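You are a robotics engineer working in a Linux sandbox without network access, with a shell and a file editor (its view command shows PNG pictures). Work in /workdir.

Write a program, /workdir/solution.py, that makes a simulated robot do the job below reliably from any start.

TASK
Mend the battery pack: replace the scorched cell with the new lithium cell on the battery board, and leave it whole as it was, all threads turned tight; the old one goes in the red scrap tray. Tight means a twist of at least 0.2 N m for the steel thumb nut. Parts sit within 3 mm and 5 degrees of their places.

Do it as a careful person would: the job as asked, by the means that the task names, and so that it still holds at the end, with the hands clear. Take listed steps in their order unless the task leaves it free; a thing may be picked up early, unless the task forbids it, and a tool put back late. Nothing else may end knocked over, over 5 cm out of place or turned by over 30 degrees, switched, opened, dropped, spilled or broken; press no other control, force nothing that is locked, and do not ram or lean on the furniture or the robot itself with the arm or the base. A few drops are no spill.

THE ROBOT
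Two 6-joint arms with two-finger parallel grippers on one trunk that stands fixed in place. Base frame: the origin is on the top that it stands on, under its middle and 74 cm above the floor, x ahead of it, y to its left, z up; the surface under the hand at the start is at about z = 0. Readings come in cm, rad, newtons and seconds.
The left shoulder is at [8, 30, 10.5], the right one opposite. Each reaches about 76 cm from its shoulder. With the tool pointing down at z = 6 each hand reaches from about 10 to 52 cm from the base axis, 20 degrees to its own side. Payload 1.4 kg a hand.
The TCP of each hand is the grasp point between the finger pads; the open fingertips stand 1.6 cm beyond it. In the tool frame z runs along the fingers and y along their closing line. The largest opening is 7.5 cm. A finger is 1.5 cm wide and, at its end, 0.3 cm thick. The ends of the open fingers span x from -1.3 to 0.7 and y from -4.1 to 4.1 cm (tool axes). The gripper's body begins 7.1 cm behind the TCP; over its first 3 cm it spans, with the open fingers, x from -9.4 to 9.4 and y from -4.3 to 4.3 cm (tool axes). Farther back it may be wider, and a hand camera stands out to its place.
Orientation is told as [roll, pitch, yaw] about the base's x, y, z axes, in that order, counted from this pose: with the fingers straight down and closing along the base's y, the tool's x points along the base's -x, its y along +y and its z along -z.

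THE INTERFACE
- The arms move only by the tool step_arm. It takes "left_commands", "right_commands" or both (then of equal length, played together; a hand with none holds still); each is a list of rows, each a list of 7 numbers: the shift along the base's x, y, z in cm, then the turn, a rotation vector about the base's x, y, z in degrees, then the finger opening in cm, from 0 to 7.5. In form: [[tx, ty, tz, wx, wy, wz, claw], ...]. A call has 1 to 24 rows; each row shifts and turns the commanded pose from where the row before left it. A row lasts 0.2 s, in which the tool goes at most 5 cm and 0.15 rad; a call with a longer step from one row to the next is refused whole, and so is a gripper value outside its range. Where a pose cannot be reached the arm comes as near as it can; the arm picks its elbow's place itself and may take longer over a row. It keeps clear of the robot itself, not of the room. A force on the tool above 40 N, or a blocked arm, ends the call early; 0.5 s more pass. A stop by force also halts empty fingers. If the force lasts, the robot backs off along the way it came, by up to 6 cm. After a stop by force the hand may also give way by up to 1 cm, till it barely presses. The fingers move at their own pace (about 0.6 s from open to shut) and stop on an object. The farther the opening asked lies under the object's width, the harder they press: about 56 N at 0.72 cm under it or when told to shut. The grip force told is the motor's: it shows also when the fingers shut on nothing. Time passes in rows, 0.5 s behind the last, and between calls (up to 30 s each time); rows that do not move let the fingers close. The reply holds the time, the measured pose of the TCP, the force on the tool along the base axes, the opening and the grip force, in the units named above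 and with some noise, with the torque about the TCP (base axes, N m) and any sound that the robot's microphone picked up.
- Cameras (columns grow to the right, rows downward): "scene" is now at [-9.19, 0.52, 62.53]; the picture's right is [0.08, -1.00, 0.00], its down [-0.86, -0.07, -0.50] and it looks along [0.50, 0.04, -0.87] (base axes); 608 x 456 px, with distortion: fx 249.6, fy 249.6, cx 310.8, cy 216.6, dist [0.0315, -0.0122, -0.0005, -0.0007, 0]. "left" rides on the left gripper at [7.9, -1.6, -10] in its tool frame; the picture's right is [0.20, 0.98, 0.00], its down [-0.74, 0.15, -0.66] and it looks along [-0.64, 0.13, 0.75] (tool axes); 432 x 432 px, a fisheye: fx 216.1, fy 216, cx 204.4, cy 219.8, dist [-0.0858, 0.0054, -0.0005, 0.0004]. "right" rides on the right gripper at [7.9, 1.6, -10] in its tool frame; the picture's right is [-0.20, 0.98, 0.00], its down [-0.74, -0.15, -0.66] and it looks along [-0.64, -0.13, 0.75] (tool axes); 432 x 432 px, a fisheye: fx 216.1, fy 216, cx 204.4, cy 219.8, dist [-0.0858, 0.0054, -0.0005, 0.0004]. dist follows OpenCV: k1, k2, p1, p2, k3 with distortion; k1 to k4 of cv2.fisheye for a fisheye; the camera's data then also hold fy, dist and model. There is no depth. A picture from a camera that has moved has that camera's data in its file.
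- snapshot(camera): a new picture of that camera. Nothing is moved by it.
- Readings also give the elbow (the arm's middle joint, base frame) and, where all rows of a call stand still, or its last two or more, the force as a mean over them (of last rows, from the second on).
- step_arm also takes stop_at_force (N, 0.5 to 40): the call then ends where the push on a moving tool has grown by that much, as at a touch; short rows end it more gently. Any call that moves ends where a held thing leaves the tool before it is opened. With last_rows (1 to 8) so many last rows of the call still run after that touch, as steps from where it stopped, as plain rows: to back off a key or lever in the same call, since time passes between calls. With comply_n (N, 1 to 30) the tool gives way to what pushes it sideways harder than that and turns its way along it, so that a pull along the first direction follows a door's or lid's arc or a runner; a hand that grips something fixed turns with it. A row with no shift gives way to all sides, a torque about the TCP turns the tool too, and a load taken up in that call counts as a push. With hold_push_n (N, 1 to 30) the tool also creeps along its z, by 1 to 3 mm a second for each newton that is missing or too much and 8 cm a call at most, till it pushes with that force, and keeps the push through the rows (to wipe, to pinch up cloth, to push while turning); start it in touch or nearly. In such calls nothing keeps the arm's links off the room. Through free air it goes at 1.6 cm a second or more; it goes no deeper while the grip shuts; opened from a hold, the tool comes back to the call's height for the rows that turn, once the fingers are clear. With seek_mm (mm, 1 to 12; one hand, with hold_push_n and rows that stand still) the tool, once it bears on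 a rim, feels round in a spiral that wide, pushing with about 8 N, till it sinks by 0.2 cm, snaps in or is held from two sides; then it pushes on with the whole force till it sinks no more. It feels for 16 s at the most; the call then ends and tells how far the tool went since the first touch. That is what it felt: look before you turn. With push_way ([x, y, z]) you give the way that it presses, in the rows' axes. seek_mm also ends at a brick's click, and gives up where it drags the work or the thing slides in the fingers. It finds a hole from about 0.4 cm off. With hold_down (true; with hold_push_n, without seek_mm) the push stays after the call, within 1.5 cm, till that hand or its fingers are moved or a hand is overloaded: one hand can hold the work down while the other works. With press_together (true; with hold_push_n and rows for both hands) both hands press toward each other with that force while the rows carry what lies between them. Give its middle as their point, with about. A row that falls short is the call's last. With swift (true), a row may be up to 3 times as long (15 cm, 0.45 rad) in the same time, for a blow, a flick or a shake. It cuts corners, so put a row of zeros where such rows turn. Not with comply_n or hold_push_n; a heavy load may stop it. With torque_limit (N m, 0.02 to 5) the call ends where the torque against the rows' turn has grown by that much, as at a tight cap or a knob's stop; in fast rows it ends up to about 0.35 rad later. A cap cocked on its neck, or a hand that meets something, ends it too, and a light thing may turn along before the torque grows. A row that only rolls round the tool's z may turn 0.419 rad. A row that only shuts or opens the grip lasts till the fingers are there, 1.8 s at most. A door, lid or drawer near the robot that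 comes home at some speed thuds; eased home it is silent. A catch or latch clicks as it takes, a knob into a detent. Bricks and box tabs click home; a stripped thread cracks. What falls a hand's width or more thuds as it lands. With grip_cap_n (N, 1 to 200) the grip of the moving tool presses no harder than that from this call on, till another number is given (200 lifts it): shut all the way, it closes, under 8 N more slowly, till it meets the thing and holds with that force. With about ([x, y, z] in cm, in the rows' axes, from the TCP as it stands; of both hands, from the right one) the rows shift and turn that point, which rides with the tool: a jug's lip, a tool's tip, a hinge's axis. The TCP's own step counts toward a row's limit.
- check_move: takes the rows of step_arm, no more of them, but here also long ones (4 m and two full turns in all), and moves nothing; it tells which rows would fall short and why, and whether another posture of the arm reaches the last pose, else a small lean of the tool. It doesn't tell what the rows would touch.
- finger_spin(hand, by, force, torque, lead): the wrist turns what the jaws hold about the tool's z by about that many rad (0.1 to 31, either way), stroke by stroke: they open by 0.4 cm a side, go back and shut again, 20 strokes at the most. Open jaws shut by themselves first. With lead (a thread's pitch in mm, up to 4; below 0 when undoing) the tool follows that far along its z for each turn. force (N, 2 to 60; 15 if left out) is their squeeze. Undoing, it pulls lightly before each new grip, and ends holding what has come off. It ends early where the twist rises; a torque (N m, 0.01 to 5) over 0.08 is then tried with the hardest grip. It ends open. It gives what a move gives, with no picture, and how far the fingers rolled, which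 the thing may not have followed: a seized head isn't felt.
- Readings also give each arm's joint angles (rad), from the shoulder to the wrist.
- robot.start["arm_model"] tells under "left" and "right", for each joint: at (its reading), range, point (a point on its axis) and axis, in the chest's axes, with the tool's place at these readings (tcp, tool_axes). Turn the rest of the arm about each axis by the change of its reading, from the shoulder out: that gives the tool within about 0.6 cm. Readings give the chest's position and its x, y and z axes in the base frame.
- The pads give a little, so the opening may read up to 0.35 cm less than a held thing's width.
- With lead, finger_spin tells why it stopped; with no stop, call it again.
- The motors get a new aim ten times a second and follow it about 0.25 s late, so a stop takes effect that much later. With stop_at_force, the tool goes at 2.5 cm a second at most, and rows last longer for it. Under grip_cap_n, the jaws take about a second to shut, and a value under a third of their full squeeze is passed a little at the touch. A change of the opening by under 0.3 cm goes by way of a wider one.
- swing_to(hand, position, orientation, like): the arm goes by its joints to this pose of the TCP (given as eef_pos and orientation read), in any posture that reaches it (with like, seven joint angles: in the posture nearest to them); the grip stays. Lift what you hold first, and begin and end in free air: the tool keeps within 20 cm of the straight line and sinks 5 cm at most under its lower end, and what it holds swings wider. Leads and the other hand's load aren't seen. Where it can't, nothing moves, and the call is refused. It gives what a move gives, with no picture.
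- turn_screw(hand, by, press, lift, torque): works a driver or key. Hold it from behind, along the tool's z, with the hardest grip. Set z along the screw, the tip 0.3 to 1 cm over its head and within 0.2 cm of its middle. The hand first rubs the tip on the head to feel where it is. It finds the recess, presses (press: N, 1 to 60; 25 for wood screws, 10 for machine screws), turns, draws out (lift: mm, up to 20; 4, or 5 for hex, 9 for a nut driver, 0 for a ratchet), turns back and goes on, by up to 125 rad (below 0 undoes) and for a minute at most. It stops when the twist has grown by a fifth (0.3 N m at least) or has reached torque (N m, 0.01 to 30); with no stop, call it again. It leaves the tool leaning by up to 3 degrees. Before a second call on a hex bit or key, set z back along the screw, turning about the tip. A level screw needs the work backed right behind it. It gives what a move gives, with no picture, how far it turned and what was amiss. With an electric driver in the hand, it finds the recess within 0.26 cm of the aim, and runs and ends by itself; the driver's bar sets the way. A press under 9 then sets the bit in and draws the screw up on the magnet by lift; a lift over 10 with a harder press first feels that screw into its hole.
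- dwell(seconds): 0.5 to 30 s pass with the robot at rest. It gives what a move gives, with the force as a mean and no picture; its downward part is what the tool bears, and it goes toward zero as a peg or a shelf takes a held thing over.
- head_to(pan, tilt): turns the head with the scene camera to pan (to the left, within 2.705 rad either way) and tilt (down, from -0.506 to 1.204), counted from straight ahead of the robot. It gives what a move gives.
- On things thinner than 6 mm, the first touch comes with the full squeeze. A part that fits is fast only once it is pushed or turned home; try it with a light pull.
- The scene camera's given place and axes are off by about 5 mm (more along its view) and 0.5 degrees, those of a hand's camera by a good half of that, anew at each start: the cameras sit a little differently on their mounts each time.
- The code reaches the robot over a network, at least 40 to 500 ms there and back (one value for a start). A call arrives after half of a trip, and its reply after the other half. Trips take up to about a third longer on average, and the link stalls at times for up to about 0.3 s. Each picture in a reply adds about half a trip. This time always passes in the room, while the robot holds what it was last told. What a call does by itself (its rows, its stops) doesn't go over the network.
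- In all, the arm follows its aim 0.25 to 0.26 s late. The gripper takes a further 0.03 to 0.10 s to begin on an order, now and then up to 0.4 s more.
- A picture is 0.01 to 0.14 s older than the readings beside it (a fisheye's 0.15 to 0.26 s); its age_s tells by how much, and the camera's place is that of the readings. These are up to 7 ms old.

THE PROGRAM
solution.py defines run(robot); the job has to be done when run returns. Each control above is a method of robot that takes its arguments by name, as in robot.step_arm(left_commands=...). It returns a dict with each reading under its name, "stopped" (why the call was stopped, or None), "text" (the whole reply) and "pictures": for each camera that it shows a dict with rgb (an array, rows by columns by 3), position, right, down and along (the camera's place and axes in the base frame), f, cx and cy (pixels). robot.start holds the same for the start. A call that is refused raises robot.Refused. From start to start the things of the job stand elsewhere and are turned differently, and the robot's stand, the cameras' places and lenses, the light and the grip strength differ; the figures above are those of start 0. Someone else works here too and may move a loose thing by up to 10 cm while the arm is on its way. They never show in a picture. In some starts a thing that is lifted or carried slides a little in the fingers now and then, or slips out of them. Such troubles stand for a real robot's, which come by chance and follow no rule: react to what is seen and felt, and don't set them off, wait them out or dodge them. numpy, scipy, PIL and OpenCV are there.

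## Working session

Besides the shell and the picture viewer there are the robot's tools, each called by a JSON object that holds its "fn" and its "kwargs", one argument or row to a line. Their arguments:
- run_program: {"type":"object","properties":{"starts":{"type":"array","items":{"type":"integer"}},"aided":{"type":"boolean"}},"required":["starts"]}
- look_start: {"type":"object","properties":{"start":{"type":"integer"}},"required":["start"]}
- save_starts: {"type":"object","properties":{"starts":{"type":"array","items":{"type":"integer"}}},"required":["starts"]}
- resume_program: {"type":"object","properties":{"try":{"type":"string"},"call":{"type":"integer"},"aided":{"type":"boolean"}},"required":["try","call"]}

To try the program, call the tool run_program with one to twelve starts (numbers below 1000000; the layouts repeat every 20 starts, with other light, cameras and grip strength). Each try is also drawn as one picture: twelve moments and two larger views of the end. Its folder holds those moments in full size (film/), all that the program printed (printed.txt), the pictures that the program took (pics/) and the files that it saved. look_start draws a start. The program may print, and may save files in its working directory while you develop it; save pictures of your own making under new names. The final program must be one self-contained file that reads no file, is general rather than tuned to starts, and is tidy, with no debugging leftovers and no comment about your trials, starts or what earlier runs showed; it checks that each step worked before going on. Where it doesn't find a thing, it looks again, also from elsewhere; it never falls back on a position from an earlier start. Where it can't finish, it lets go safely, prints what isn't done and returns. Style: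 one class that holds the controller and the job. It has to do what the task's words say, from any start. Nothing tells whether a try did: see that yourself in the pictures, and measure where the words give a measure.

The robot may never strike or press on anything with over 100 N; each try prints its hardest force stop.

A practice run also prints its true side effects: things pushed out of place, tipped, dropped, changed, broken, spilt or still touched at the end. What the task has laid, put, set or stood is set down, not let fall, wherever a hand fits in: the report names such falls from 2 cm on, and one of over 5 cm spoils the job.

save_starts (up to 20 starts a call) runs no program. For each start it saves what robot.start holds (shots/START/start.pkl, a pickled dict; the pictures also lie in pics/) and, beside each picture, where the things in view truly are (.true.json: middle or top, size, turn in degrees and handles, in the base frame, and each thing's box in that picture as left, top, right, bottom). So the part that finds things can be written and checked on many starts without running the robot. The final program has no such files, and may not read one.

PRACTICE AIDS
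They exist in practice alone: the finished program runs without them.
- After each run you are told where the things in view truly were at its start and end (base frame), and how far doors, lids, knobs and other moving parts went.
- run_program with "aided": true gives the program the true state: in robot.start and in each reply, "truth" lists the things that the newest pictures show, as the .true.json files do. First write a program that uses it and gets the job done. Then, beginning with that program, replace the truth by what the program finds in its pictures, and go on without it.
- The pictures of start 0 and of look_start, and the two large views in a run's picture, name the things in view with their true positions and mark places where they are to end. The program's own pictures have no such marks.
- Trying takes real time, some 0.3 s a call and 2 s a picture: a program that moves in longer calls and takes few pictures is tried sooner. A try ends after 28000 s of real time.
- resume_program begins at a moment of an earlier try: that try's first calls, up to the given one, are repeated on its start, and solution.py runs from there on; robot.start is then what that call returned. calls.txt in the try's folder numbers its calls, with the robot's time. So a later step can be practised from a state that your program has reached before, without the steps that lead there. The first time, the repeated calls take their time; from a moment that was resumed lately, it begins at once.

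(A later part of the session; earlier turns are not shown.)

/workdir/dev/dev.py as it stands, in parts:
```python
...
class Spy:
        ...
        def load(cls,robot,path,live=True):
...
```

```bash
cd /workdir; sed -n 680,1010p dev/sol.py
```

```text
            hand.sag = np.clip(hand.sag + .25 * miss, -.05, .05)
            hand.play = np.clip(hand.play + .25 * way * miss, .3 * PLAY, 2 * PLAY)
        return done

    def path(self, hand, goal, pace, start):
        """Joint angles along the straight line to the goal, pace cm apart."""
        end = self.solve(hand, goal)
        a, b = self.model(hand, start)[0], self.model(hand, end)[0]
        if norm(gap(goal, b)[:3]) > 1. or norm(gap(goal, b)[3:]) > .6:
            raise RuntimeError(f'a pose is out of reach for the {hand.name} arm')
        step = gap(b, a)
        n = int(max(norm(step[:3]) / pace, norm(step[3:]) / .12, abs(end - start).max() / .15)) + 1
        path = []
        for s in np.arange(1, n) / n:
            q = start + s * (end - start)
            path.append(self.solve(hand, pose(self.model(hand, q)[0], a[:3, 3] + s * step[:3]), q))
        return path + [end]

    def move(self, hand, *goals, pace=3., claw=None, still=2, push=None):
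        """Moves along straight lines through the goals."""
        path = []
        for goal in goals:
            path += self.path(hand, goal, pace, path[-1] if path else hand.q)
        if not self.follow(hand, path, claw, still, push):
            raise RuntimeError(f'the {hand.name} arm was stopped on its way')

    def trim(self, hand, point, goal, within=.045, tries=8):
        """Brings a point of the tool to the goal with shoulder and wrist alone; returns what is left."""
        lead = np.zeros(6)
        for n in range(tries + 1):
            T, J = self.model(hand, hand.q)
            arm = T[:3, :3] @ point
            J = J[:3] + np.cross(J[3:].T, arm).T
            off = goal - T[:3, 3] - arm
            want = np.zeros(6)
            want[[1, 3, 4]] = np.linalg.solve(J[:, [1, 3, 4]], off)
            if abs(off[2]) < 3 * within:
                want[1], want[[3, 4]] = 0, np.linalg.solve(J[:2, [3, 4]], off[:2])
            want *= abs(want) * LEVER > within
            if n == tries or not want.any():
                return off
            way, before = np.sign(want), hand.q
            lead = want + way * np.maximum(.8 * hand.play, way * lead)
            self.play(hand, [before + hand.sag + lead] * 2)
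            lead -= hand.q - before

    # ---------------------------------------------------------------- finding things

    def room(self, points, *but):
        """For each point the distance to the nearest thing, taken as a column on the mat."""
        room = np.full(points.shape[:-1], 99.)
        for frame, box in self.solids(*but):
            top = apply(frame, lattice(*zip(*box)))[:, 2].max()
            local = apply(inv(frame), points * [1, 1, 0] + [0, 0, (top + frame[2, 3]) / 2])
            level = abs(frame[2, :3]) < .7
            beside = norm(np.maximum(0, np.maximum(box[0] - local, local - box[1])) * level, axis=-1)
            room = np.minimum(room, np.hypot(beside, np.maximum(0, points[..., 2] - top)))
        return room

    def rests(self, kind):
        """The ways in which a thing can rest on the mat."""
        if kind.round:
            poses = [np.eye(4)]
        else:
            poses = [spin(yaw) for yaw in np.arange(0, np.pi, .13 if kind is BAR else .26)]
        return [shift(z=MAT_TOP + height(kind, T)) @ T for T in poses]

    def likeness(self, view, thing, poses):
        """How much the picture looks like the thing at each pose, from 0 to 1."""
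        eye, score = inv(view.T)[:3, 3], np.ones(len(poses))
        for points, colour in marks_of(thing.kind):
            points = np.einsum('nij,kj->nki', poses[:, :3, :3], points) + poses[:, None, :3, 3]
            pixels = project(view.pic, apply(view.T, points))
            value, seen = sample(view.maps[colour], pixels), sample(view.free, pixels)
            hopeful = score * (value * seen).mean(1) > .15
            seen[hopeful] *= self.in_sight(points[hopeful], eye, thing)
            score *= hopeful * (value * seen).sum(1) / np.maximum(seen.sum(1), .7 * seen.shape[1])
        return score

    def fit_thing(self, view, thing, T, spread, reaches):
        """Fits a thing's pose, starting from T; the spread counts along the board's axes."""
        fit = self.align(view, lambda x: [view.T @ nudge(x, T[:3, 3]) @ T],
                         [lambda eye: self.thing_outline(thing, T, eye)], spread, reaches)
        fit.T = inv(view.T) @ fit.T
        return fit

    def find(self, view, thing):
        """Looks for a loose thing on the mat and keeps its pose."""
        step = 1. if thing.kind is TRAY else .5
        places = lattice(np.arange(MAT[0][0], MAT[1][0], step), np.arange(MAT[0][1], MAT[1][1], step), [0])
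        places = places[sample(view.free, project(view.pic, apply(view.T, places + [0, 0, 2]))) > 0]
        places = places[self.room(places, thing) > .5]
        poses = np.array([shift(*place) for place in places]).reshape(-1, 4, 4)
        best, T = .4, None
        for rest in self.rests(thing.kind) if len(poses) else ():
            score = self.likeness(view, thing, poses @ rest)
            if score.max() > best:
                best, T = score.max(), poses[score.argmax()] @ rest
        if T is None:
            return False
        size = view.pic['f'] / norm(apply(view.T, T[:3, 3]))
        fit = self.fit_thing(view, thing, T, [.5, .5, 0, 0, 0, .15], (np.ceil(.6 * size), np.ceil(.3 * size), 1.5))
        if fit.share < .45 or fit.good < 10:
            return False
        if thing.T is not None and not thing.kind.round and fit.T[:3, 1] @ thing.T[:3, 1] < 0:
            fit.T = fit.T @ spin(np.pi)
        thing.T = fit.T
        return True

    def scene_view(self):
        pic = self.robot.snapshot(camera='scene')['pictures']['scene']
        view = self.make_view(pic, inv(camera_pose(pic)) @ self.board)
        view.T = self.locate(view, view.T, [1, 1, 1, .015, .015, .02], (5, 3, 2, 1.5), (0, 0, 0)).T
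        return view

    def seek(self, thing):
        """Looks for a thing from the head and then with each free hand."""
        if self.find(self.scene_view(), thing):
            return
        for hand in self.hands:
            for x, y in ((-2, 22), (-2, 8), (8, 22), (-7, 30), (7, 10), (-7, 0)) if hand.load is None else ():
                p = np.array([x, y * hand.side, 17.])
                self.travel(hand, tool_pose(p, self.bearing(hand, p), .3), claw=7.5)
                if self.find(self.look(hand), thing):
                    return
        raise RuntimeError(f'the {thing.name} is not to be seen')

    def check_hold(self, hand, view):
        """Measures where the load lies in the fingers; returns whether that worked."""
        thing = hand.load
        T = view.tool @ hand.grip
        outline = [lambda eye: self.thing_outline(thing, T, eye)]
        for spread, reaches in (([.03, .03, .03, .005, .005, .005], (2, 1.5)),
                                ([.4, .05, .4, .015, .15, .015], (9, 6, 4, 2, 1.5))):
            fit = self.align(view, lambda x: [hand.mount @ nudge(x, TIP - [0, 0, .5]) @ hand.grip], outline, spread, reaches)
            if fit.share > .6:
                hand.grip = inv(hand.mount) @ fit.T
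                self.carry(hand)
                return True
        return False

    # ---------------------------------------------------------------- moving things

    def raised(self, hand, T):
        """The tool's pose T, lifted till gripper and load clear everything."""
        points = hull(hand.claw)
        if hand.load is not None:
            points = np.vstack([points, apply(hand.grip, corners(hand.load.kind))])
        return shift(z=max(0, CLEAR - apply(T, points)[:, 2].min())) @ T

    def travel(self, hand, goal, claw=None):
        """Goes to the goal at a height that clears everything, with the other hand out of the way."""
        for other in self.hands:
            if other is not hand:
                self.go_home(other)
        hand.away = True
        self.move(hand, self.raised(hand, self.where(hand)), pace=2., still=0)
        self.move(hand, self.raised(hand, goal), goal, claw=claw)

    def go_home(self, hand):
        if hand.away:
            home = self.raised(hand, self.model(hand, hand.zero)[0])
            self.move(hand, self.raised(hand, self.where(hand)), home)
            hand.away = False

    def by_distance(self, *points):
        return sorted(self.hands, key=lambda hand: max(norm(self.offset(hand, p)) for p in points))

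    def choose(self, hand, poses, width, *but):
        """Of these poses of the tool, the one in reach that leaves most room around the gripper."""
        def cost(T):
            roll = yaw_of(T) - self.bearing(hand, T[:3, 3])
            return -min(2.5, self.room(apply(T, hull(width)), *but).min()) - .4 * np.cos(roll)
        for T in sorted(poses, key=cost):
            if self.reaches(hand, T) and self.reaches(hand, shift(z=3) @ T):
                return T
        return None

    def placings(self, kind, grip, T, yaws):
        """The poses of the tool that bring a thing with this grip to T; for a round thing one at each yaw."""
        tool = T @ inv(grip)
        return [nudge([0, 0, 0, 0, 0, yaw - yaw_of(tool)], T[:3, 3]) @ tool for yaw in yaws] if kind.round else [tool]

    def grasp_at(self, kind, T, yaw):
        return tool_pose(T[:3, 3] + [0, 0, height(kind, T) - kind.depth], yaw, kind.lean) @ shift(*-TIP)

    def yaws(self, thing):
        """The yaws of the tool at which a thing can be gripped."""
        if thing.kind.round and thing.seat is None:
            return ALL_YAWS
        return yaw_of(thing.T if thing.seat is None else self.pack) + np.array([-np.pi / 2, np.pi / 2])

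    def pick(self, hand, thing, grasp):
        """Grips a thing from above and lifts it."""
        kind, width = thing.kind, 2 * thing.kind.half[0]
        planned, yaw, over = thing.T, yaw_of(grasp), shift(z=kind.depth + 1.2)
        self.travel(hand, self.raised(hand, over @ grasp), claw=width + 2.4)
        for near in (False, True):
            if near:
                self.move(hand, over @ grasp)
            view = self.look(hand)
            if thing.seat is None and not self.find(view, thing):
                thing.T = None
            if thing.T is None or norm(gap(thing.T, planned)[:3]) > 1.5:
                raise RuntimeError(f'the {thing.name} is not where it was')
            yaw = max(self.yaws(thing), key=lambda other: np.cos(other - yaw))
            grasp = self.grasp_at(kind, thing.T, yaw)
        self.move(hand, grasp, pace=.7, still=3)
        self.trim(hand, TIP, apply(grasp, TIP), .08, 3)
        if not (self.shut(hand, width, 40) and self.lift(hand, thing)):
            self.rest(hand, width + 2.4)
            raise RuntimeError(f'the {thing.name} could not be lifted')

    def shut(self, hand, width, force):
        self.rest(hand, 0., 2, grip_cap_n=force)
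        return abs(hand.width - width) < .35

    def tug(self, hand, force):
        """Pulls upward and tells how far the hand rose."""
        before = self.where(hand)
        self.follow(hand, [hand.q], still=1, push=-force)
        return self.where(hand)[2, 3] - before[2, 3]

    def lift(self, hand, thing):
        """Notes how the thing lies in the fingers and raises it straight up."""
        view = self.look(hand, touching=True)
        if thing.seat is None:
            middle = view.tool @ shift(*apply(inv(view.tool), thing.T[:3, 3]) * [1, 0, 1])
            fit = self.fit_thing(view, thing, pose(thing.T, [*middle[:2, 3], thing.T[2, 3]]), [.3, .3, 0, 0, 0, .05],
                                 (6, 3, 2, 1.5))
            if fit.share > .5:
                thing.T = fit.T
        start, seat = self.where(hand), thing.seat
        hand.load, hand.grip, thing.seat = thing, inv(view.tool) @ thing.T, None
        if seat is not None:
            self.move(hand, shift(z=1.) @ start, pace=.35, push=0)
            if self.where(hand)[2, 3] - start[2, 3] < .6:
                self.move(hand, start, pace=.35, push=0)
                hand.load, thing.seat = None, seat
                return False
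        self.move(hand, shift(z=2.5) @ start, pace=.5, still=0)
        self.move(hand, self.raised(hand, self.where(hand)), pace=1.5)
        self.check_hold(hand, self.look(hand))
        return True

    def free_spot(self, hand, taker):
        """A pose of the hand's load on a free part of the mat, where the taker reaches it well."""
        thing, kind = hand.load, hand.load.kind
        places = lattice(np.arange(MAT[0][0] + 3, MAT[1][0] - 2, 1.5), np.arange(MAT[0][1] + 3, MAT[1][1] - 2, 1.5),
                         [MAT_TOP + kind.half[2]])
        options = []
        for yaw in (0,) if kind.round else np.arange(0, 2 * np.pi, np.pi / 4):
            points = places[:, None] + apply(spin(yaw), corners(kind, 2.))
            inside = ((points > np.add(MAT[0], 1.5)) & (points < np.add(MAT[1], -1.5)))[..., :2].all((1, 2))
            room = self.room(points, thing).min(1)
            for place, free in zip(places[inside & (room > 2)], room[inside & (room > 2)]):
                stretch = max(max(0, abs(norm(self.offset(arm, place)) - 28) - 5) for arm in (hand, taker))
                options.append((.4 * stretch + .1 * norm(place[:2]) - min(free, 4.5), yaw, place))
        for _, yaw, place in sorted(options, key=lambda option: option[0])[:120]:
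            poses = self.placings(kind, hand.grip, shift(*place) @ spin(yaw), ALL_YAWS)
            tool = self.choose(hand, poses, 2 * kind.half[0] + 2.4, thing)
            if tool is not None and self.room(apply(tool, hull(5.)), thing).min() > 1.5:
                return tool @ hand.grip
        raise RuntimeError(f'there is no free place for the {thing.name}')

    def set_down(self, hand, T):
        """Sets the load down at pose T, lets go and rises."""
        self.travel(hand, shift(z=2) @ T @ inv(hand.grip))
        self.check_hold(hand, self.look(hand))
        self.move(hand, shift(z=-.35) @ T @ inv(hand.grip), pace=.5, still=3, push=0)
        self.let_go(hand, T)

    def let_go(self, hand, T):
        thing, hand.load = hand.load, None
        self.rest(hand, 2 * thing.kind.half[0] + 2)
        thing.T = T
        self.move(hand, shift(z=3.5) @ self.where(hand), pace=1.)

    def park(self, hand, taker=None):
        thing = hand.load
        self.set_down(hand, self.free_spot(hand, taker or hand))
        if not self.find(self.look(hand), thing):
            thing.T = None

    def fetch(self, thing, T=None, yaws=ALL_YAWS, hands=None):
        """Picks a thing up so that the hand can bring it to T at one of the yaws; returns that hand."""
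        kind, claw = thing.kind, 2 * thing.kind.half[0] + 2.4
        if thing.T is None:
            self.seek(thing)
        grasps = [self.grasp_at(kind, thing.T, yaw) for yaw in self.yaws(thing)]
        takers = hands or self.by_distance(*[P[:3, 3] for P in (thing.T, T) if P is not None])
        for hand in takers:
            for some in [grasps] if kind.round else [[grasp] for grasp in grasps]:
                grasp = self.choose(hand, some, claw, thing)
                if grasp is not None and (T is None or self.choose(
                        hand, self.placings(kind, inv(grasp) @ thing.T, T, yaws), claw, thing) is not None):
                    self.pick(hand, thing, grasp)
                    return hand
        raise RuntimeError(f'the {thing.name} is out of reach')

    def scrap(self, hand):
        """Stands the held cell in the middle of the tray."""
        for _ in range(4):
            planned = self.tray.T
            T = shift(*planned[:2, 3], TRAY_FLOOR + CELL.half[2])
            tool = self.choose(hand, self.placings(CELL, hand.grip, T, ALL_YAWS), 4., self.tray, hand.load)
            if tool is None:
                raise RuntimeError('the tray is out of reach')
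            self.travel(hand, self.raised(hand, tool))
            view = self.look(hand)
            self.check_hold(hand, view)
            if not self.find(view, self.tray):
                self.seek(self.tray)
            if norm(gap(self.tray.T, planned)[:3]) < 1.:
                return self.set_down(hand, tool @ hand.grip)
        raise RuntimeError('the tray does not stay in one place')

    def warm_up(self):
        self.board = self.find_board(self.robot.start['pictures']['scene'])
        view = self.scene_view()
        self.find(view, self.tray)
        self.find(view, self.new)
        for hand in self.hands:
            for x, y in ((-2, 14), (-4, 18), (0, 10)):
                p = np.array([x, y * hand.side, 16.])
                self.travel(hand, tool_pose(p, self.bearing(hand, p) / 2, .2), claw=7.5)
                if self.calibrate(hand):
                    break
            else:
                raise RuntimeError(f'the {hand.name} camera does not make out the board')
        self.pack_place = self.pack
```

```bash
cd /workdir; cat dev/dev.py; cat dev/ld.py; cat show.sh; cat solution.py; grep -n "def " dev/old/job.py
```

```text
import sys,pickle,time,os,traceback,numpy as np,cv2
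sys.path.insert(0,'/workdir/dev')
np.set_printoptions(suppress=True,linewidth=250,precision=2)
LOG=[sys.stdout]
def log(*a): print(*a,file=LOG[0],flush=True)
def draw(M,view,fits,scale=2):
    im=view.pic['rgb'][:,:,::-1]; im=(255*(im/255.)**.7).astype(np.uint8)
    im=cv2.resize(im,None,fx=scale,fy=scale,interpolation=cv2.INTER_CUBIC)
    P=lambda u:tuple(np.round((u+.5)*scale-.5).astype(int).tolist())
    for f in fits:
        rows,(hit,across,found,seen)=f.dbg; at=M.project(view.pic,rows[:,:3]); e=((at-hit)*across).sum(1)
        for u in at[seen]: cv2.circle(im,P(u),1,(0,255,255),-1)
        for u,x in zip(hit[found],e[found]): cv2.circle(im,P(u),1,(0,255,0) if abs(x)<.8 else (0,0,255),-1)
    if view.pic['model']=='fisheye': im=im[::-1,::-1]
    return np.ascontiguousarray(im)
class Spy:
    def __init__(s,robot):
        s.r=robot; s.start=robot.start; s.Refused=robot.Refused; s.n=0; s.last=robot.start; s.truth=robot.start.get('truth'); s.t0=time.time(); s.tn=0
    def __getattr__(s,name):
        def f(**k):
            r=getattr(s.r,name)(**k); s.n+=1
            if r.get('truth'): s.truth=r['truth']; s.tn=s.n
            if 'clock' in r and 'left_eef_pos' in r: s.last=r
            known=('clock','left_','right_','chest','head pan','taken')
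            extra=[l for l in r['text'].split('\n') if not l.startswith(known) and 'joints allow' not in l and not l.startswith(('hardest press','stops so far','stopped in'))]
            opts={a:b for a,b in k.items() if 'commands' not in a}
            if name not in('step_arm','snapshot','dwell') or (set(opts)-{'grip_cap_n','camera','seconds'}) or extra or r['stopped']:
                h=k.get('hand') or ('left' if 'left_commands' in k else 'right')
                log('   #%d %s %s | %s | %s | w %s g %s F %s M %s t %s'%(s.n,name,opts,r['stopped'],' / '.join(extra),r.get(h+'_gripper_width'),r.get(h+'_grip_force'),r.get(h+'_contact_force'),r.get(h+'_moment'),r.get('clock')))
            return r
        return f
def fmt(M,T):
    R=T[:3,:3]@M.TOOL_DOWN
    return '%s tilt %s yaw %.1f'%(T[:3,3],np.degrees(R[:2,2]).round(1),np.degrees(M.yaw_of(T)))
def fmto(T):
    R=T[:3,:3]
    return '%s tilt %s%s yaw %.1f'%(T[:3,3],np.degrees(R[:2,2]).round(1),'' if R[2,2]>0 else ' FLIP',np.degrees(np.arctan2(R[1,0],R[0,0])))
def wrap(M):
    class D(M.PackMender):
        pics=True
        def __init__(s,robot):
            s.k=0; s.views=[]; s.fits=[]; s.moves=[]
            super().__init__(Spy(robot))
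            t=[t for t in robot.start.get('truth') or [] if t['name']=='battery board']
            s.H=np.r_[np.subtract(t[0]['centre'][:2],[3,0]),0] if t else None
        def truth_of(s,thing,T):
            key={'new cell':'lithium cell','cell':'cell','scorched cell':'scorched','scrap tray':'red scrap','contact bar':'contact bar'}.get(thing.name,'nut')
            ts=[t for t in s.robot.truth or [] if key in t['name']]
            if not ts or s.H is None: return ''
            t=min(ts,key=lambda t:M.norm(np.array(t['centre'])-s.H-T[:3,3]))
            return 'ERR %s true yaw %s tilt %s'%(T[:3,3]-(np.array(t['centre'])-s.H),(t['yaw']+180)%180-90,t['tilt'])
        def find_edges(s,view,outline,reach,free):
            r=super().find_edges(view,outline,reach,free); s.edges=(outline,r); return r
        def align(s,view,*a,**k):
            f=super().align(view,*a,**k); f.dbg=s.edges; s.fits.append(f); return f
        def pic(s,name,view,fits):
            s.k+=1
            if s.pics: cv2.imwrite('d%03d_%s.jpg'%(s.k,name),draw(M,view,fits),[cv2.IMWRITE_JPEG_QUALITY,88])
        def look(s,hand,*a,**k):
            s.fits=[]; guess=s.where(hand); view=super().look(hand,*a,**k)
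            fit=([f for f in s.fits if f.T is view.T] or [max(s.fits,key=lambda f:f.good)])[0]
            s.pic('look',view,[fit]); T=M.inv(fit.T)@hand.mount; g=M.gap(T,guess)
            log(' look',s.k,hand.name[0],fit.good,round(fit.share,2),'%d/%d'%fit.each[1],'' if view.located else 'LOST','d',fit.doubt[:3].max().round(2),'off',g[:3],np.degrees(g[3:]).round(1),'pack',s.pack[:2,3],np.degrees(M.yaw_of(s.pack)).round(1),'TCP',fmt(M,T),'w',hand.width,'#',s.robot.n,'t',s.robot.last['clock'])
            s.views.append(dict(k=s.k,pic=view.pic,T=view.T,located=view.located,pack=s.pack,hand=hand.name,mount=hand.mount,width=hand.width,q=hand.q,truth=s.robot.truth,n=s.robot.n,grip=hand.grip,load=getattr(hand.load,'name',None),things=[(t.name,t.T,None if t.seat is None else t.seat.copy()) for t in s.things],H=s.H))
            return view
        def scene_view(s):
            view=super().scene_view(); s.pic('scene',view,s.fits[-1:])
            s.views.append(dict(k=s.k,pic=view.pic,T=view.T,pack=s.pack,hand=None,truth=s.robot.truth,n=s.robot.n,things=[(t.name,t.T,None if t.seat is None else t.seat.copy()) for t in s.things],H=s.H))
            return view
        def calibrate(s,hand):
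            r=super().calibrate(hand); f=s.fits[-1]; log('  fingers',r,f.good,round(f.share,2),f.x[:3]); return r
        def find(s,view,thing,*a,**k):
            s.fits=[]; r=super().find(view,thing,*a,**k); s.pic('find',view,s.fits[-1:])
            log('   find',s.k,thing.name,r,[(int(f.good),round(float(f.share),2)) for f in s.fits],*([fmto(thing.T),s.truth_of(thing,thing.T)] if r else [])); return r
        def check_hold(s,hand,view,*a,**k):
            s.fits=[]; old=hand.grip; r=super().check_hold(hand,view,*a,**k)
            fit=([f for f in s.fits if np.allclose(M.inv(hand.mount)@f.T,hand.grip)] or s.fits)[-1]; s.pic('hold',view,[fit]); g=M.gap(hand.grip,old); T=view.tool@hand.grip
            log('   hold',s.k,hand.load.name,r,[(int(f.good),round(float(f.share),2)) for f in s.fits][:6],'d',g[:3],np.degrees(g[3:]).round(1),fmto(T),s.truth_of(hand.load,T)); return r
        def play(s,hand,aims,claw=None,**o):
            q0=hand.q
            try: return super().play(hand,aims,claw,**o)
            finally: s.moves.append(dict(n=s.robot.n,hand=hand.name,q0=q0,aims=np.array(aims),q=hand.q,F=hand.force,M=hand.moment,sag=hand.sag,play=hand.play,caller=sys._getframe(1).f_code.co_name,J=s.chain(hand,hand.q)[1]))
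        def trim(s,hand,point,goal,*a,**k):
            n=s.robot.n; off0=goal-M.apply(s.where(hand),point); r=super().trim(hand,point,goal,*a,**k); log('   trim',off0,'->',r,'in',s.robot.n-n); return r
        def tug(s,hand,force):
            r=super().tug(hand,force); log('   tug',force,round(r,2),'F',hand.force); return r
        def tr(s,*names):
            for t in s.robot.truth or []:
                if any(n in t['name'] for n in names): log('      truth',t['name'],np.array(t['centre'])-s.H,t['yaw'],t['tilt'])
        def save(s):
            pickle.dump(s.views,open('views.pkl','wb')); pickle.dump(s.moves,open('moves.pkl','wb')); log('real time',round(time.time()-s.robot.t0),'sim',s.robot.last['clock'])
        def dump(s,name):
            d={k:v for k,v in s.__dict__.items() if k not in('robot','views','fits','edges','moves')}
            d['kinds']=(M.NUT,M.CELL,M.BAR,M.TRAY)
            pickle.dump(d,open('state_%s.pkl'%name,'wb')); log('STATE',name,'at call',s.robot.n)
        @classmethod
        def load(cls,robot,path,live=True):
            s=cls.__new__(cls); s.__dict__.update(pickle.load(open(path,'rb'))); s.robot=Spy(robot); s.views=[]; s.fits=[]; s.moves=[]
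            for t in s.things: t.kind=[n for o,n in zip(s.kinds,(M.NUT,M.CELL,M.BAR,M.TRAY)) if o is t.kind][0]
            for h in s.hands:
                if not hasattr(h,'sag'): h.sag,h.play=np.zeros(6),M.PLAY.copy()
            s.tray.name='scrap tray'
            if not hasattr(s.bar,'place'):
                s.bar.place=M.shift(z=9.2)
                for n,y in zip(s.nuts,(-6.8,6.8)): n.place=M.shift(0,y,10.4)
                for n,y in zip(s.cells,M.SLOT_Y): n.place=M.shift(0,y,5.45)
            if live: s.take(robot.start)
            return s
    return D
def main(robot,M,go,state=None):
    LOG[0]=open('log.txt','w'); D=wrap(M)
    c=D.load(robot,state) if state else D(robot)
    try: go(c)
    except Exception as e: log(traceback.format_exc()); print('EXC',repr(e)[:150])
    finally: c.save()
import sys,pickle,os; sys.path.insert(0,'/workdir/dev')
import sol as M
from sol import *
from dev import *
def ld(run,name):
    n=int(run.split('start')[1])%20
    st=pickle.load(open('/workdir/shots/%d/start.pkl'%n,'rb'))
    c=wrap(M).load(Record(start=st,Refused=Exception),'/workdir/runs/%s/state_%s.pkl'%(run,name),False); c.pics=False
    return c
def views(run): return {v['k']:v for v in pickle.load(open('/workdir/runs/%s/views.pkl'%run,'rb'))}
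def remake(c,v):
    c.pack=v['pack']; c.robot.truth=v['truth']
    for t,(n,T,seat) in zip(c.things,v['things']): t.T,t.seat,t.name=T,seat,n
    view=c.make_view(v['pic'],v['T']); view.located=True
    if v['hand'] is None: return None,view
    h=[h for h in c.hands if h.name==v['hand']][0]; h.mount,h.width,h.q=v['mount'],v['width'],v['q']
    c.mask_gripper(view,h); view.tool=inv(v['T'])@h.mount
    h.grip=v['grip']; h.load=([t for t in c.things if t.name==v['load']] or [None])[0]
    return h,view
#!/bin/bash
d=$(ls -d /workdir/runs/* | tail -1); [ -n "$1" ] && d=$(ls -d /workdir/runs/$1); echo $d; cut -c1-${W:-240} $d/log.txt
import sys; sys.path.insert(0,'/workdir/dev')
import sol as M
from sol import *
from dev import *
def run(robot): main(robot,M,go)
def go(c):
    c.board=np.eye(4); rng=np.random.default_rng(int(1000*c.hands[0].zero[0]*1000)%1000); out=[]
    while len(out)<450:
        h=c.hands[rng.integers(2)]
        r=rng.uniform(8,27) if rng.random()<.7 else rng.uniform(25,50); b=-h.side*rng.uniform(-.9,1.7)
        p=np.r_[h.points[0][:2]+r*np.array([np.cos(b),np.sin(b)]),rng.uniform(2.5,16)]
        if p[0]<9: continue
        T=tool_pose(p,b+rng.uniform(-2,2),rng.choice([.16,.25,.4,.4,0,-.3,.8,1.1]))
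        if not c.reaches(h,T): continue
        st=gap(T,h.command)
        t=c.robot.r.check_move(**{h.name+'_commands':[[*st[:3].tolist(),*np.degrees(st[3:]).tolist(),4.2]]})['text']
        out.append((h.name,T,c.solve(h,T),t))
    pickle.dump(out,open('checks.pkl','wb'))
8:def hull(width):
16:def corners(kind, step=99.):
20:def height(kind, T):
26:    def add(self, name, kind, seat=None):
33:    def room(self, points, *but):
45:    def rests(self, kind):
53:    def likeness(self, view, thing, poses):
65:    def fit_thing(self, view, thing, T, spread, reaches):
72:    def find(self, view, thing):
96:    def scene_view(self):
103:    def seek(self, thing):
115:    def check_hold(self, hand, view):
135:    def raised(self, hand, T):
141:    def travel(self, hand, goal, claw=None):
150:    def go_home(self, hand):
156:    def nearest(self, *points):
159:    def choose(self, hand, thing, poses, width):
161:        def cost(T):
169:    def variants(self, kind, T):
173:    def grasp_at(self, kind, T, yaw, lean):
177:    def yaws(self, thing):
183:    def pick(self, hand, thing, lean):
212:    def shut(self, hand, width, force):
216:    def lift(self, hand, thing):
241:    def free_spot(self, hand, thing):
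261:    def set_down(self, hand, T):
268:    def let_go(self, hand, T):
274:    def park(self, hand):
280:    def scrap(self, hand):
299:    def spin_pose(self, p, yaw, pivot=TIP):
302:    def spin_range(self, hand, p):
312:    def yaw(self, hand, near):
316:    def sweep(self, hand, p, start, end, pivot=TIP, drift=(0, 0, 0), **options):
326:    def tips_on(self, nut):
329:    def surround(self, hand, nut, yaw):
347:    def stroke(self, hand, nut, start, end, **options):
360:    def undo(self, hand, nut, turns=6.15):
379:    def prepare(self):
392:    def warm_up(self):
```

```bash
cd /workdir; sed -n 295,401p dev/old/job.py; python3 - <<'E'
import pickle,numpy as np
np.set_printoptions(suppress=True,precision=2,linewidth=200)
d=pickle.load(open('runs/018_start0/checks.pkl','rb'))
import collections
c=collections.Counter()
for n,T,q,t in d:
    import re
    c[re.sub(r'[-\d.]+','#',t)[:200]]+=1
for k,v in c.most_common(8): print(v,repr(k))
E
```

```text
        raise Trouble('the tray does not stay in one place')

    # ---------------------------------------------------------------- the nuts

    def spin_pose(self, p, yaw, pivot=TIP):
        return tool_pose(p, yaw, SPIN_LEAN) @ shift(*-pivot)

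    def spin_range(self, hand, p):
        """The yaws between which the wrist can turn the fingers about p."""
        bearing, ends = self.bearing(hand, p), []
        for way in (-1, 1):
            for half in np.arange(STROKE / 2, .5, -.1):
                if self.reaches(hand, self.spin_pose(p, bearing + way * half)):
                    break
            ends.append(bearing + way * half)
        return ends

    def yaw(self, hand, near):
        T = self.where(hand)
        return near + (np.arctan2(-T[0, 1], T[1, 1]) - near + np.pi) % (2 * np.pi) - np.pi

    def sweep(self, hand, p, start, end, pivot=TIP, drift=(0, 0, 0), **options):
        """Turns the fingers about the upright through p, with shoulder and elbow at rest."""
        path, q, z = [], hand.q, apply(self.where(hand), pivot)[2]
        n = int(np.ceil(abs(end - start) / .1448 + .5))
        for s in (np.arange(n) + .5) / (n - .5):
            goal = self.spin_pose([*p[:2], z] + s * np.array(drift), start + s * (end - start), pivot)
            q = self.solve(hand, goal, q, wrist=True)
            path.append(q)
        return self.follow(hand, path, still=0, **options)

    def tips_on(self, nut):
        return nut.T[:3, 3] - [0, 0, .2]

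    def surround(self, hand, nut, yaw):
        """Brings the open fingers to both sides of a nut on its stud."""
        for _ in range(4):
            self.look(hand)
            goal = self.spin_pose(self.tips_on(nut), yaw)
            off = self.tips_on(nut) - apply(self.where(hand), TIP)
            tilt = norm(gap(goal, self.where(hand))[3:5])
            self.debug('surround', off, tilt)
            if norm(off[:2]) < .7 and abs(off[2]) < .25 and tilt < .03:
                self.trim(hand, TIP, self.tips_on(nut) - [0, 0, off[2]], .07, 3)
                return
            if off[2] > -1.:
                self.move(hand, shift(z=1.8) @ self.where(hand), pace=1., still=0)
            if norm(off[:2]) > .4:
                self.move(hand, shift(z=1.8) @ goal)
            self.move(hand, goal, pace=.6, still=3)
        raise Trouble(f'the fingers do not settle around the {nut.name}')

    def stroke(self, hand, nut, start, end, **options):
        """Turns the gripped nut, eases the pack back toward its place and counts the turns."""
        tool, p = self.where(hand), nut.T[:3, 3]
        pivot = apply(inv(tool), [*p[:2], apply(tool, TIP)[2]]) * [1, 0, 1]
        drift = np.clip(.5 * (apply(self.pack_place, nut.seat[:3, 3]) - p), -.25, .25)
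        before = self.yaw(hand, start)
        done = self.sweep(hand, apply(tool, pivot), before, end, pivot, drift, **options)
        nut.turns += (self.yaw(hand, (start + end) / 2) - before) / (2 * np.pi)
        nut.seat[2, 3] = BAR_TOP + NUT.half[2] + THREAD_PITCH * np.clip(nut.turns, 0, THREAD_TURNS)
        self.carry(hand)
        self.debug('stroke', hand, nut, pivot, drift)
        return done

    def undo(self, hand, nut, turns=6.15):
        """Unscrews a nut and ends with it gripped."""
        low, high = self.spin_range(hand, self.tips_on(nut))
        self.travel(hand, shift(z=2) @ self.spin_pose(self.tips_on(nut), low), claw=4.4)
        for _ in range(25):
            self.surround(hand, nut, low)
            if not self.shut(hand, 2 * NUT.half[0], 200 if nut.turns < .3 else 25):
                self.play(hand, [], 4.4, still=1)
                continue
            end = min(high, low + (turns - nut.turns) * 2 * np.pi + .1)
            self.stroke(hand, nut, low, end)
            if nut.turns > turns - .05:
                if self.lift(hand, nut):
                    return
                turns += .2
            self.play(hand, [], 4.4, still=1)
            self.sweep(hand, self.tips_on(nut), end, low)
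        raise Trouble(f'the {nut.name} does not come off')

    def prepare(self):
        self.board = self.find_board(self.robot.start['pictures']['scene'])
        self.pack_place = self.pack
        self.bar = self.add('contact bar', BAR, shift(z=BAR_TOP - BAR.half[2]))
        self.nuts = [self.add(f'{side} nut', NUT, shift(0, y, BAR_TOP + NUT.half[2]))
                     for side, y in (('right', -POST_Y), ('left', POST_Y))]
        for nut in self.nuts:
            nut.turns = 0.
        self.cells = [self.add('cell', CELL, shift(0, y, SLOT_FLOOR + CELL.half[2])) for y in SLOT_Y]
        self.new, self.tray = self.add('new cell', CELL), self.add('tray', TRAY)
        for hand, side in zip(self.hands, (1, -1)):
            hand.side, hand.away = side, False

    def warm_up(self):
        for hand in self.hands:
            for x, y in ((-2, 14), (-4, 18), (0, 10)):
                p = np.array([x, y * hand.side, 16.])
                self.travel(hand, tool_pose(p, self.bearing(hand, p) / 2, .2), claw=7.5)
                if self.calibrate(hand):
                    break
            else:
                raise Trouble(f'the {hand.name} camera does not make out the board')
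        self.pack_place = self.pack
394 'every row is in reach'
15 "left hand would fall short: row # (row #: the arm would meet the robot's body; short by # cm and # rad; no clear posture reaches the last pose from here; it does with the tool turned by [#, #, #] rad "
13 "right hand would fall short: row # (row #: the arm would meet the robot's body; short by # cm and # rad; no clear posture reaches the last pose from here; it does with the tool turned by [#, #, #] rad"
12 "left hand would fall short: row # (row #: the arm would meet the robot's body; short by # cm and # rad; no clear posture reaches the last pose from here)"
10 "right hand would fall short: row # (row #: the arm would meet the robot's body; short by # cm and # rad; no clear posture reaches the last pose from here)"
4 "right hand would fall short: row # (row #: the arm would meet the robot's body; short by # cm and # rad; another posture of the arm reaches the last pose)"
1 'right hand would fall short: row # (row #: joint # at its end (# is at the shoulder); short by # cm and # rad; another posture of the arm reaches the last pose)'
1 'left hand would fall short: row # (row #: joint # at its end (# is at the shoulder); short by # cm and # rad; another posture of the arm reaches the last pose)'
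```

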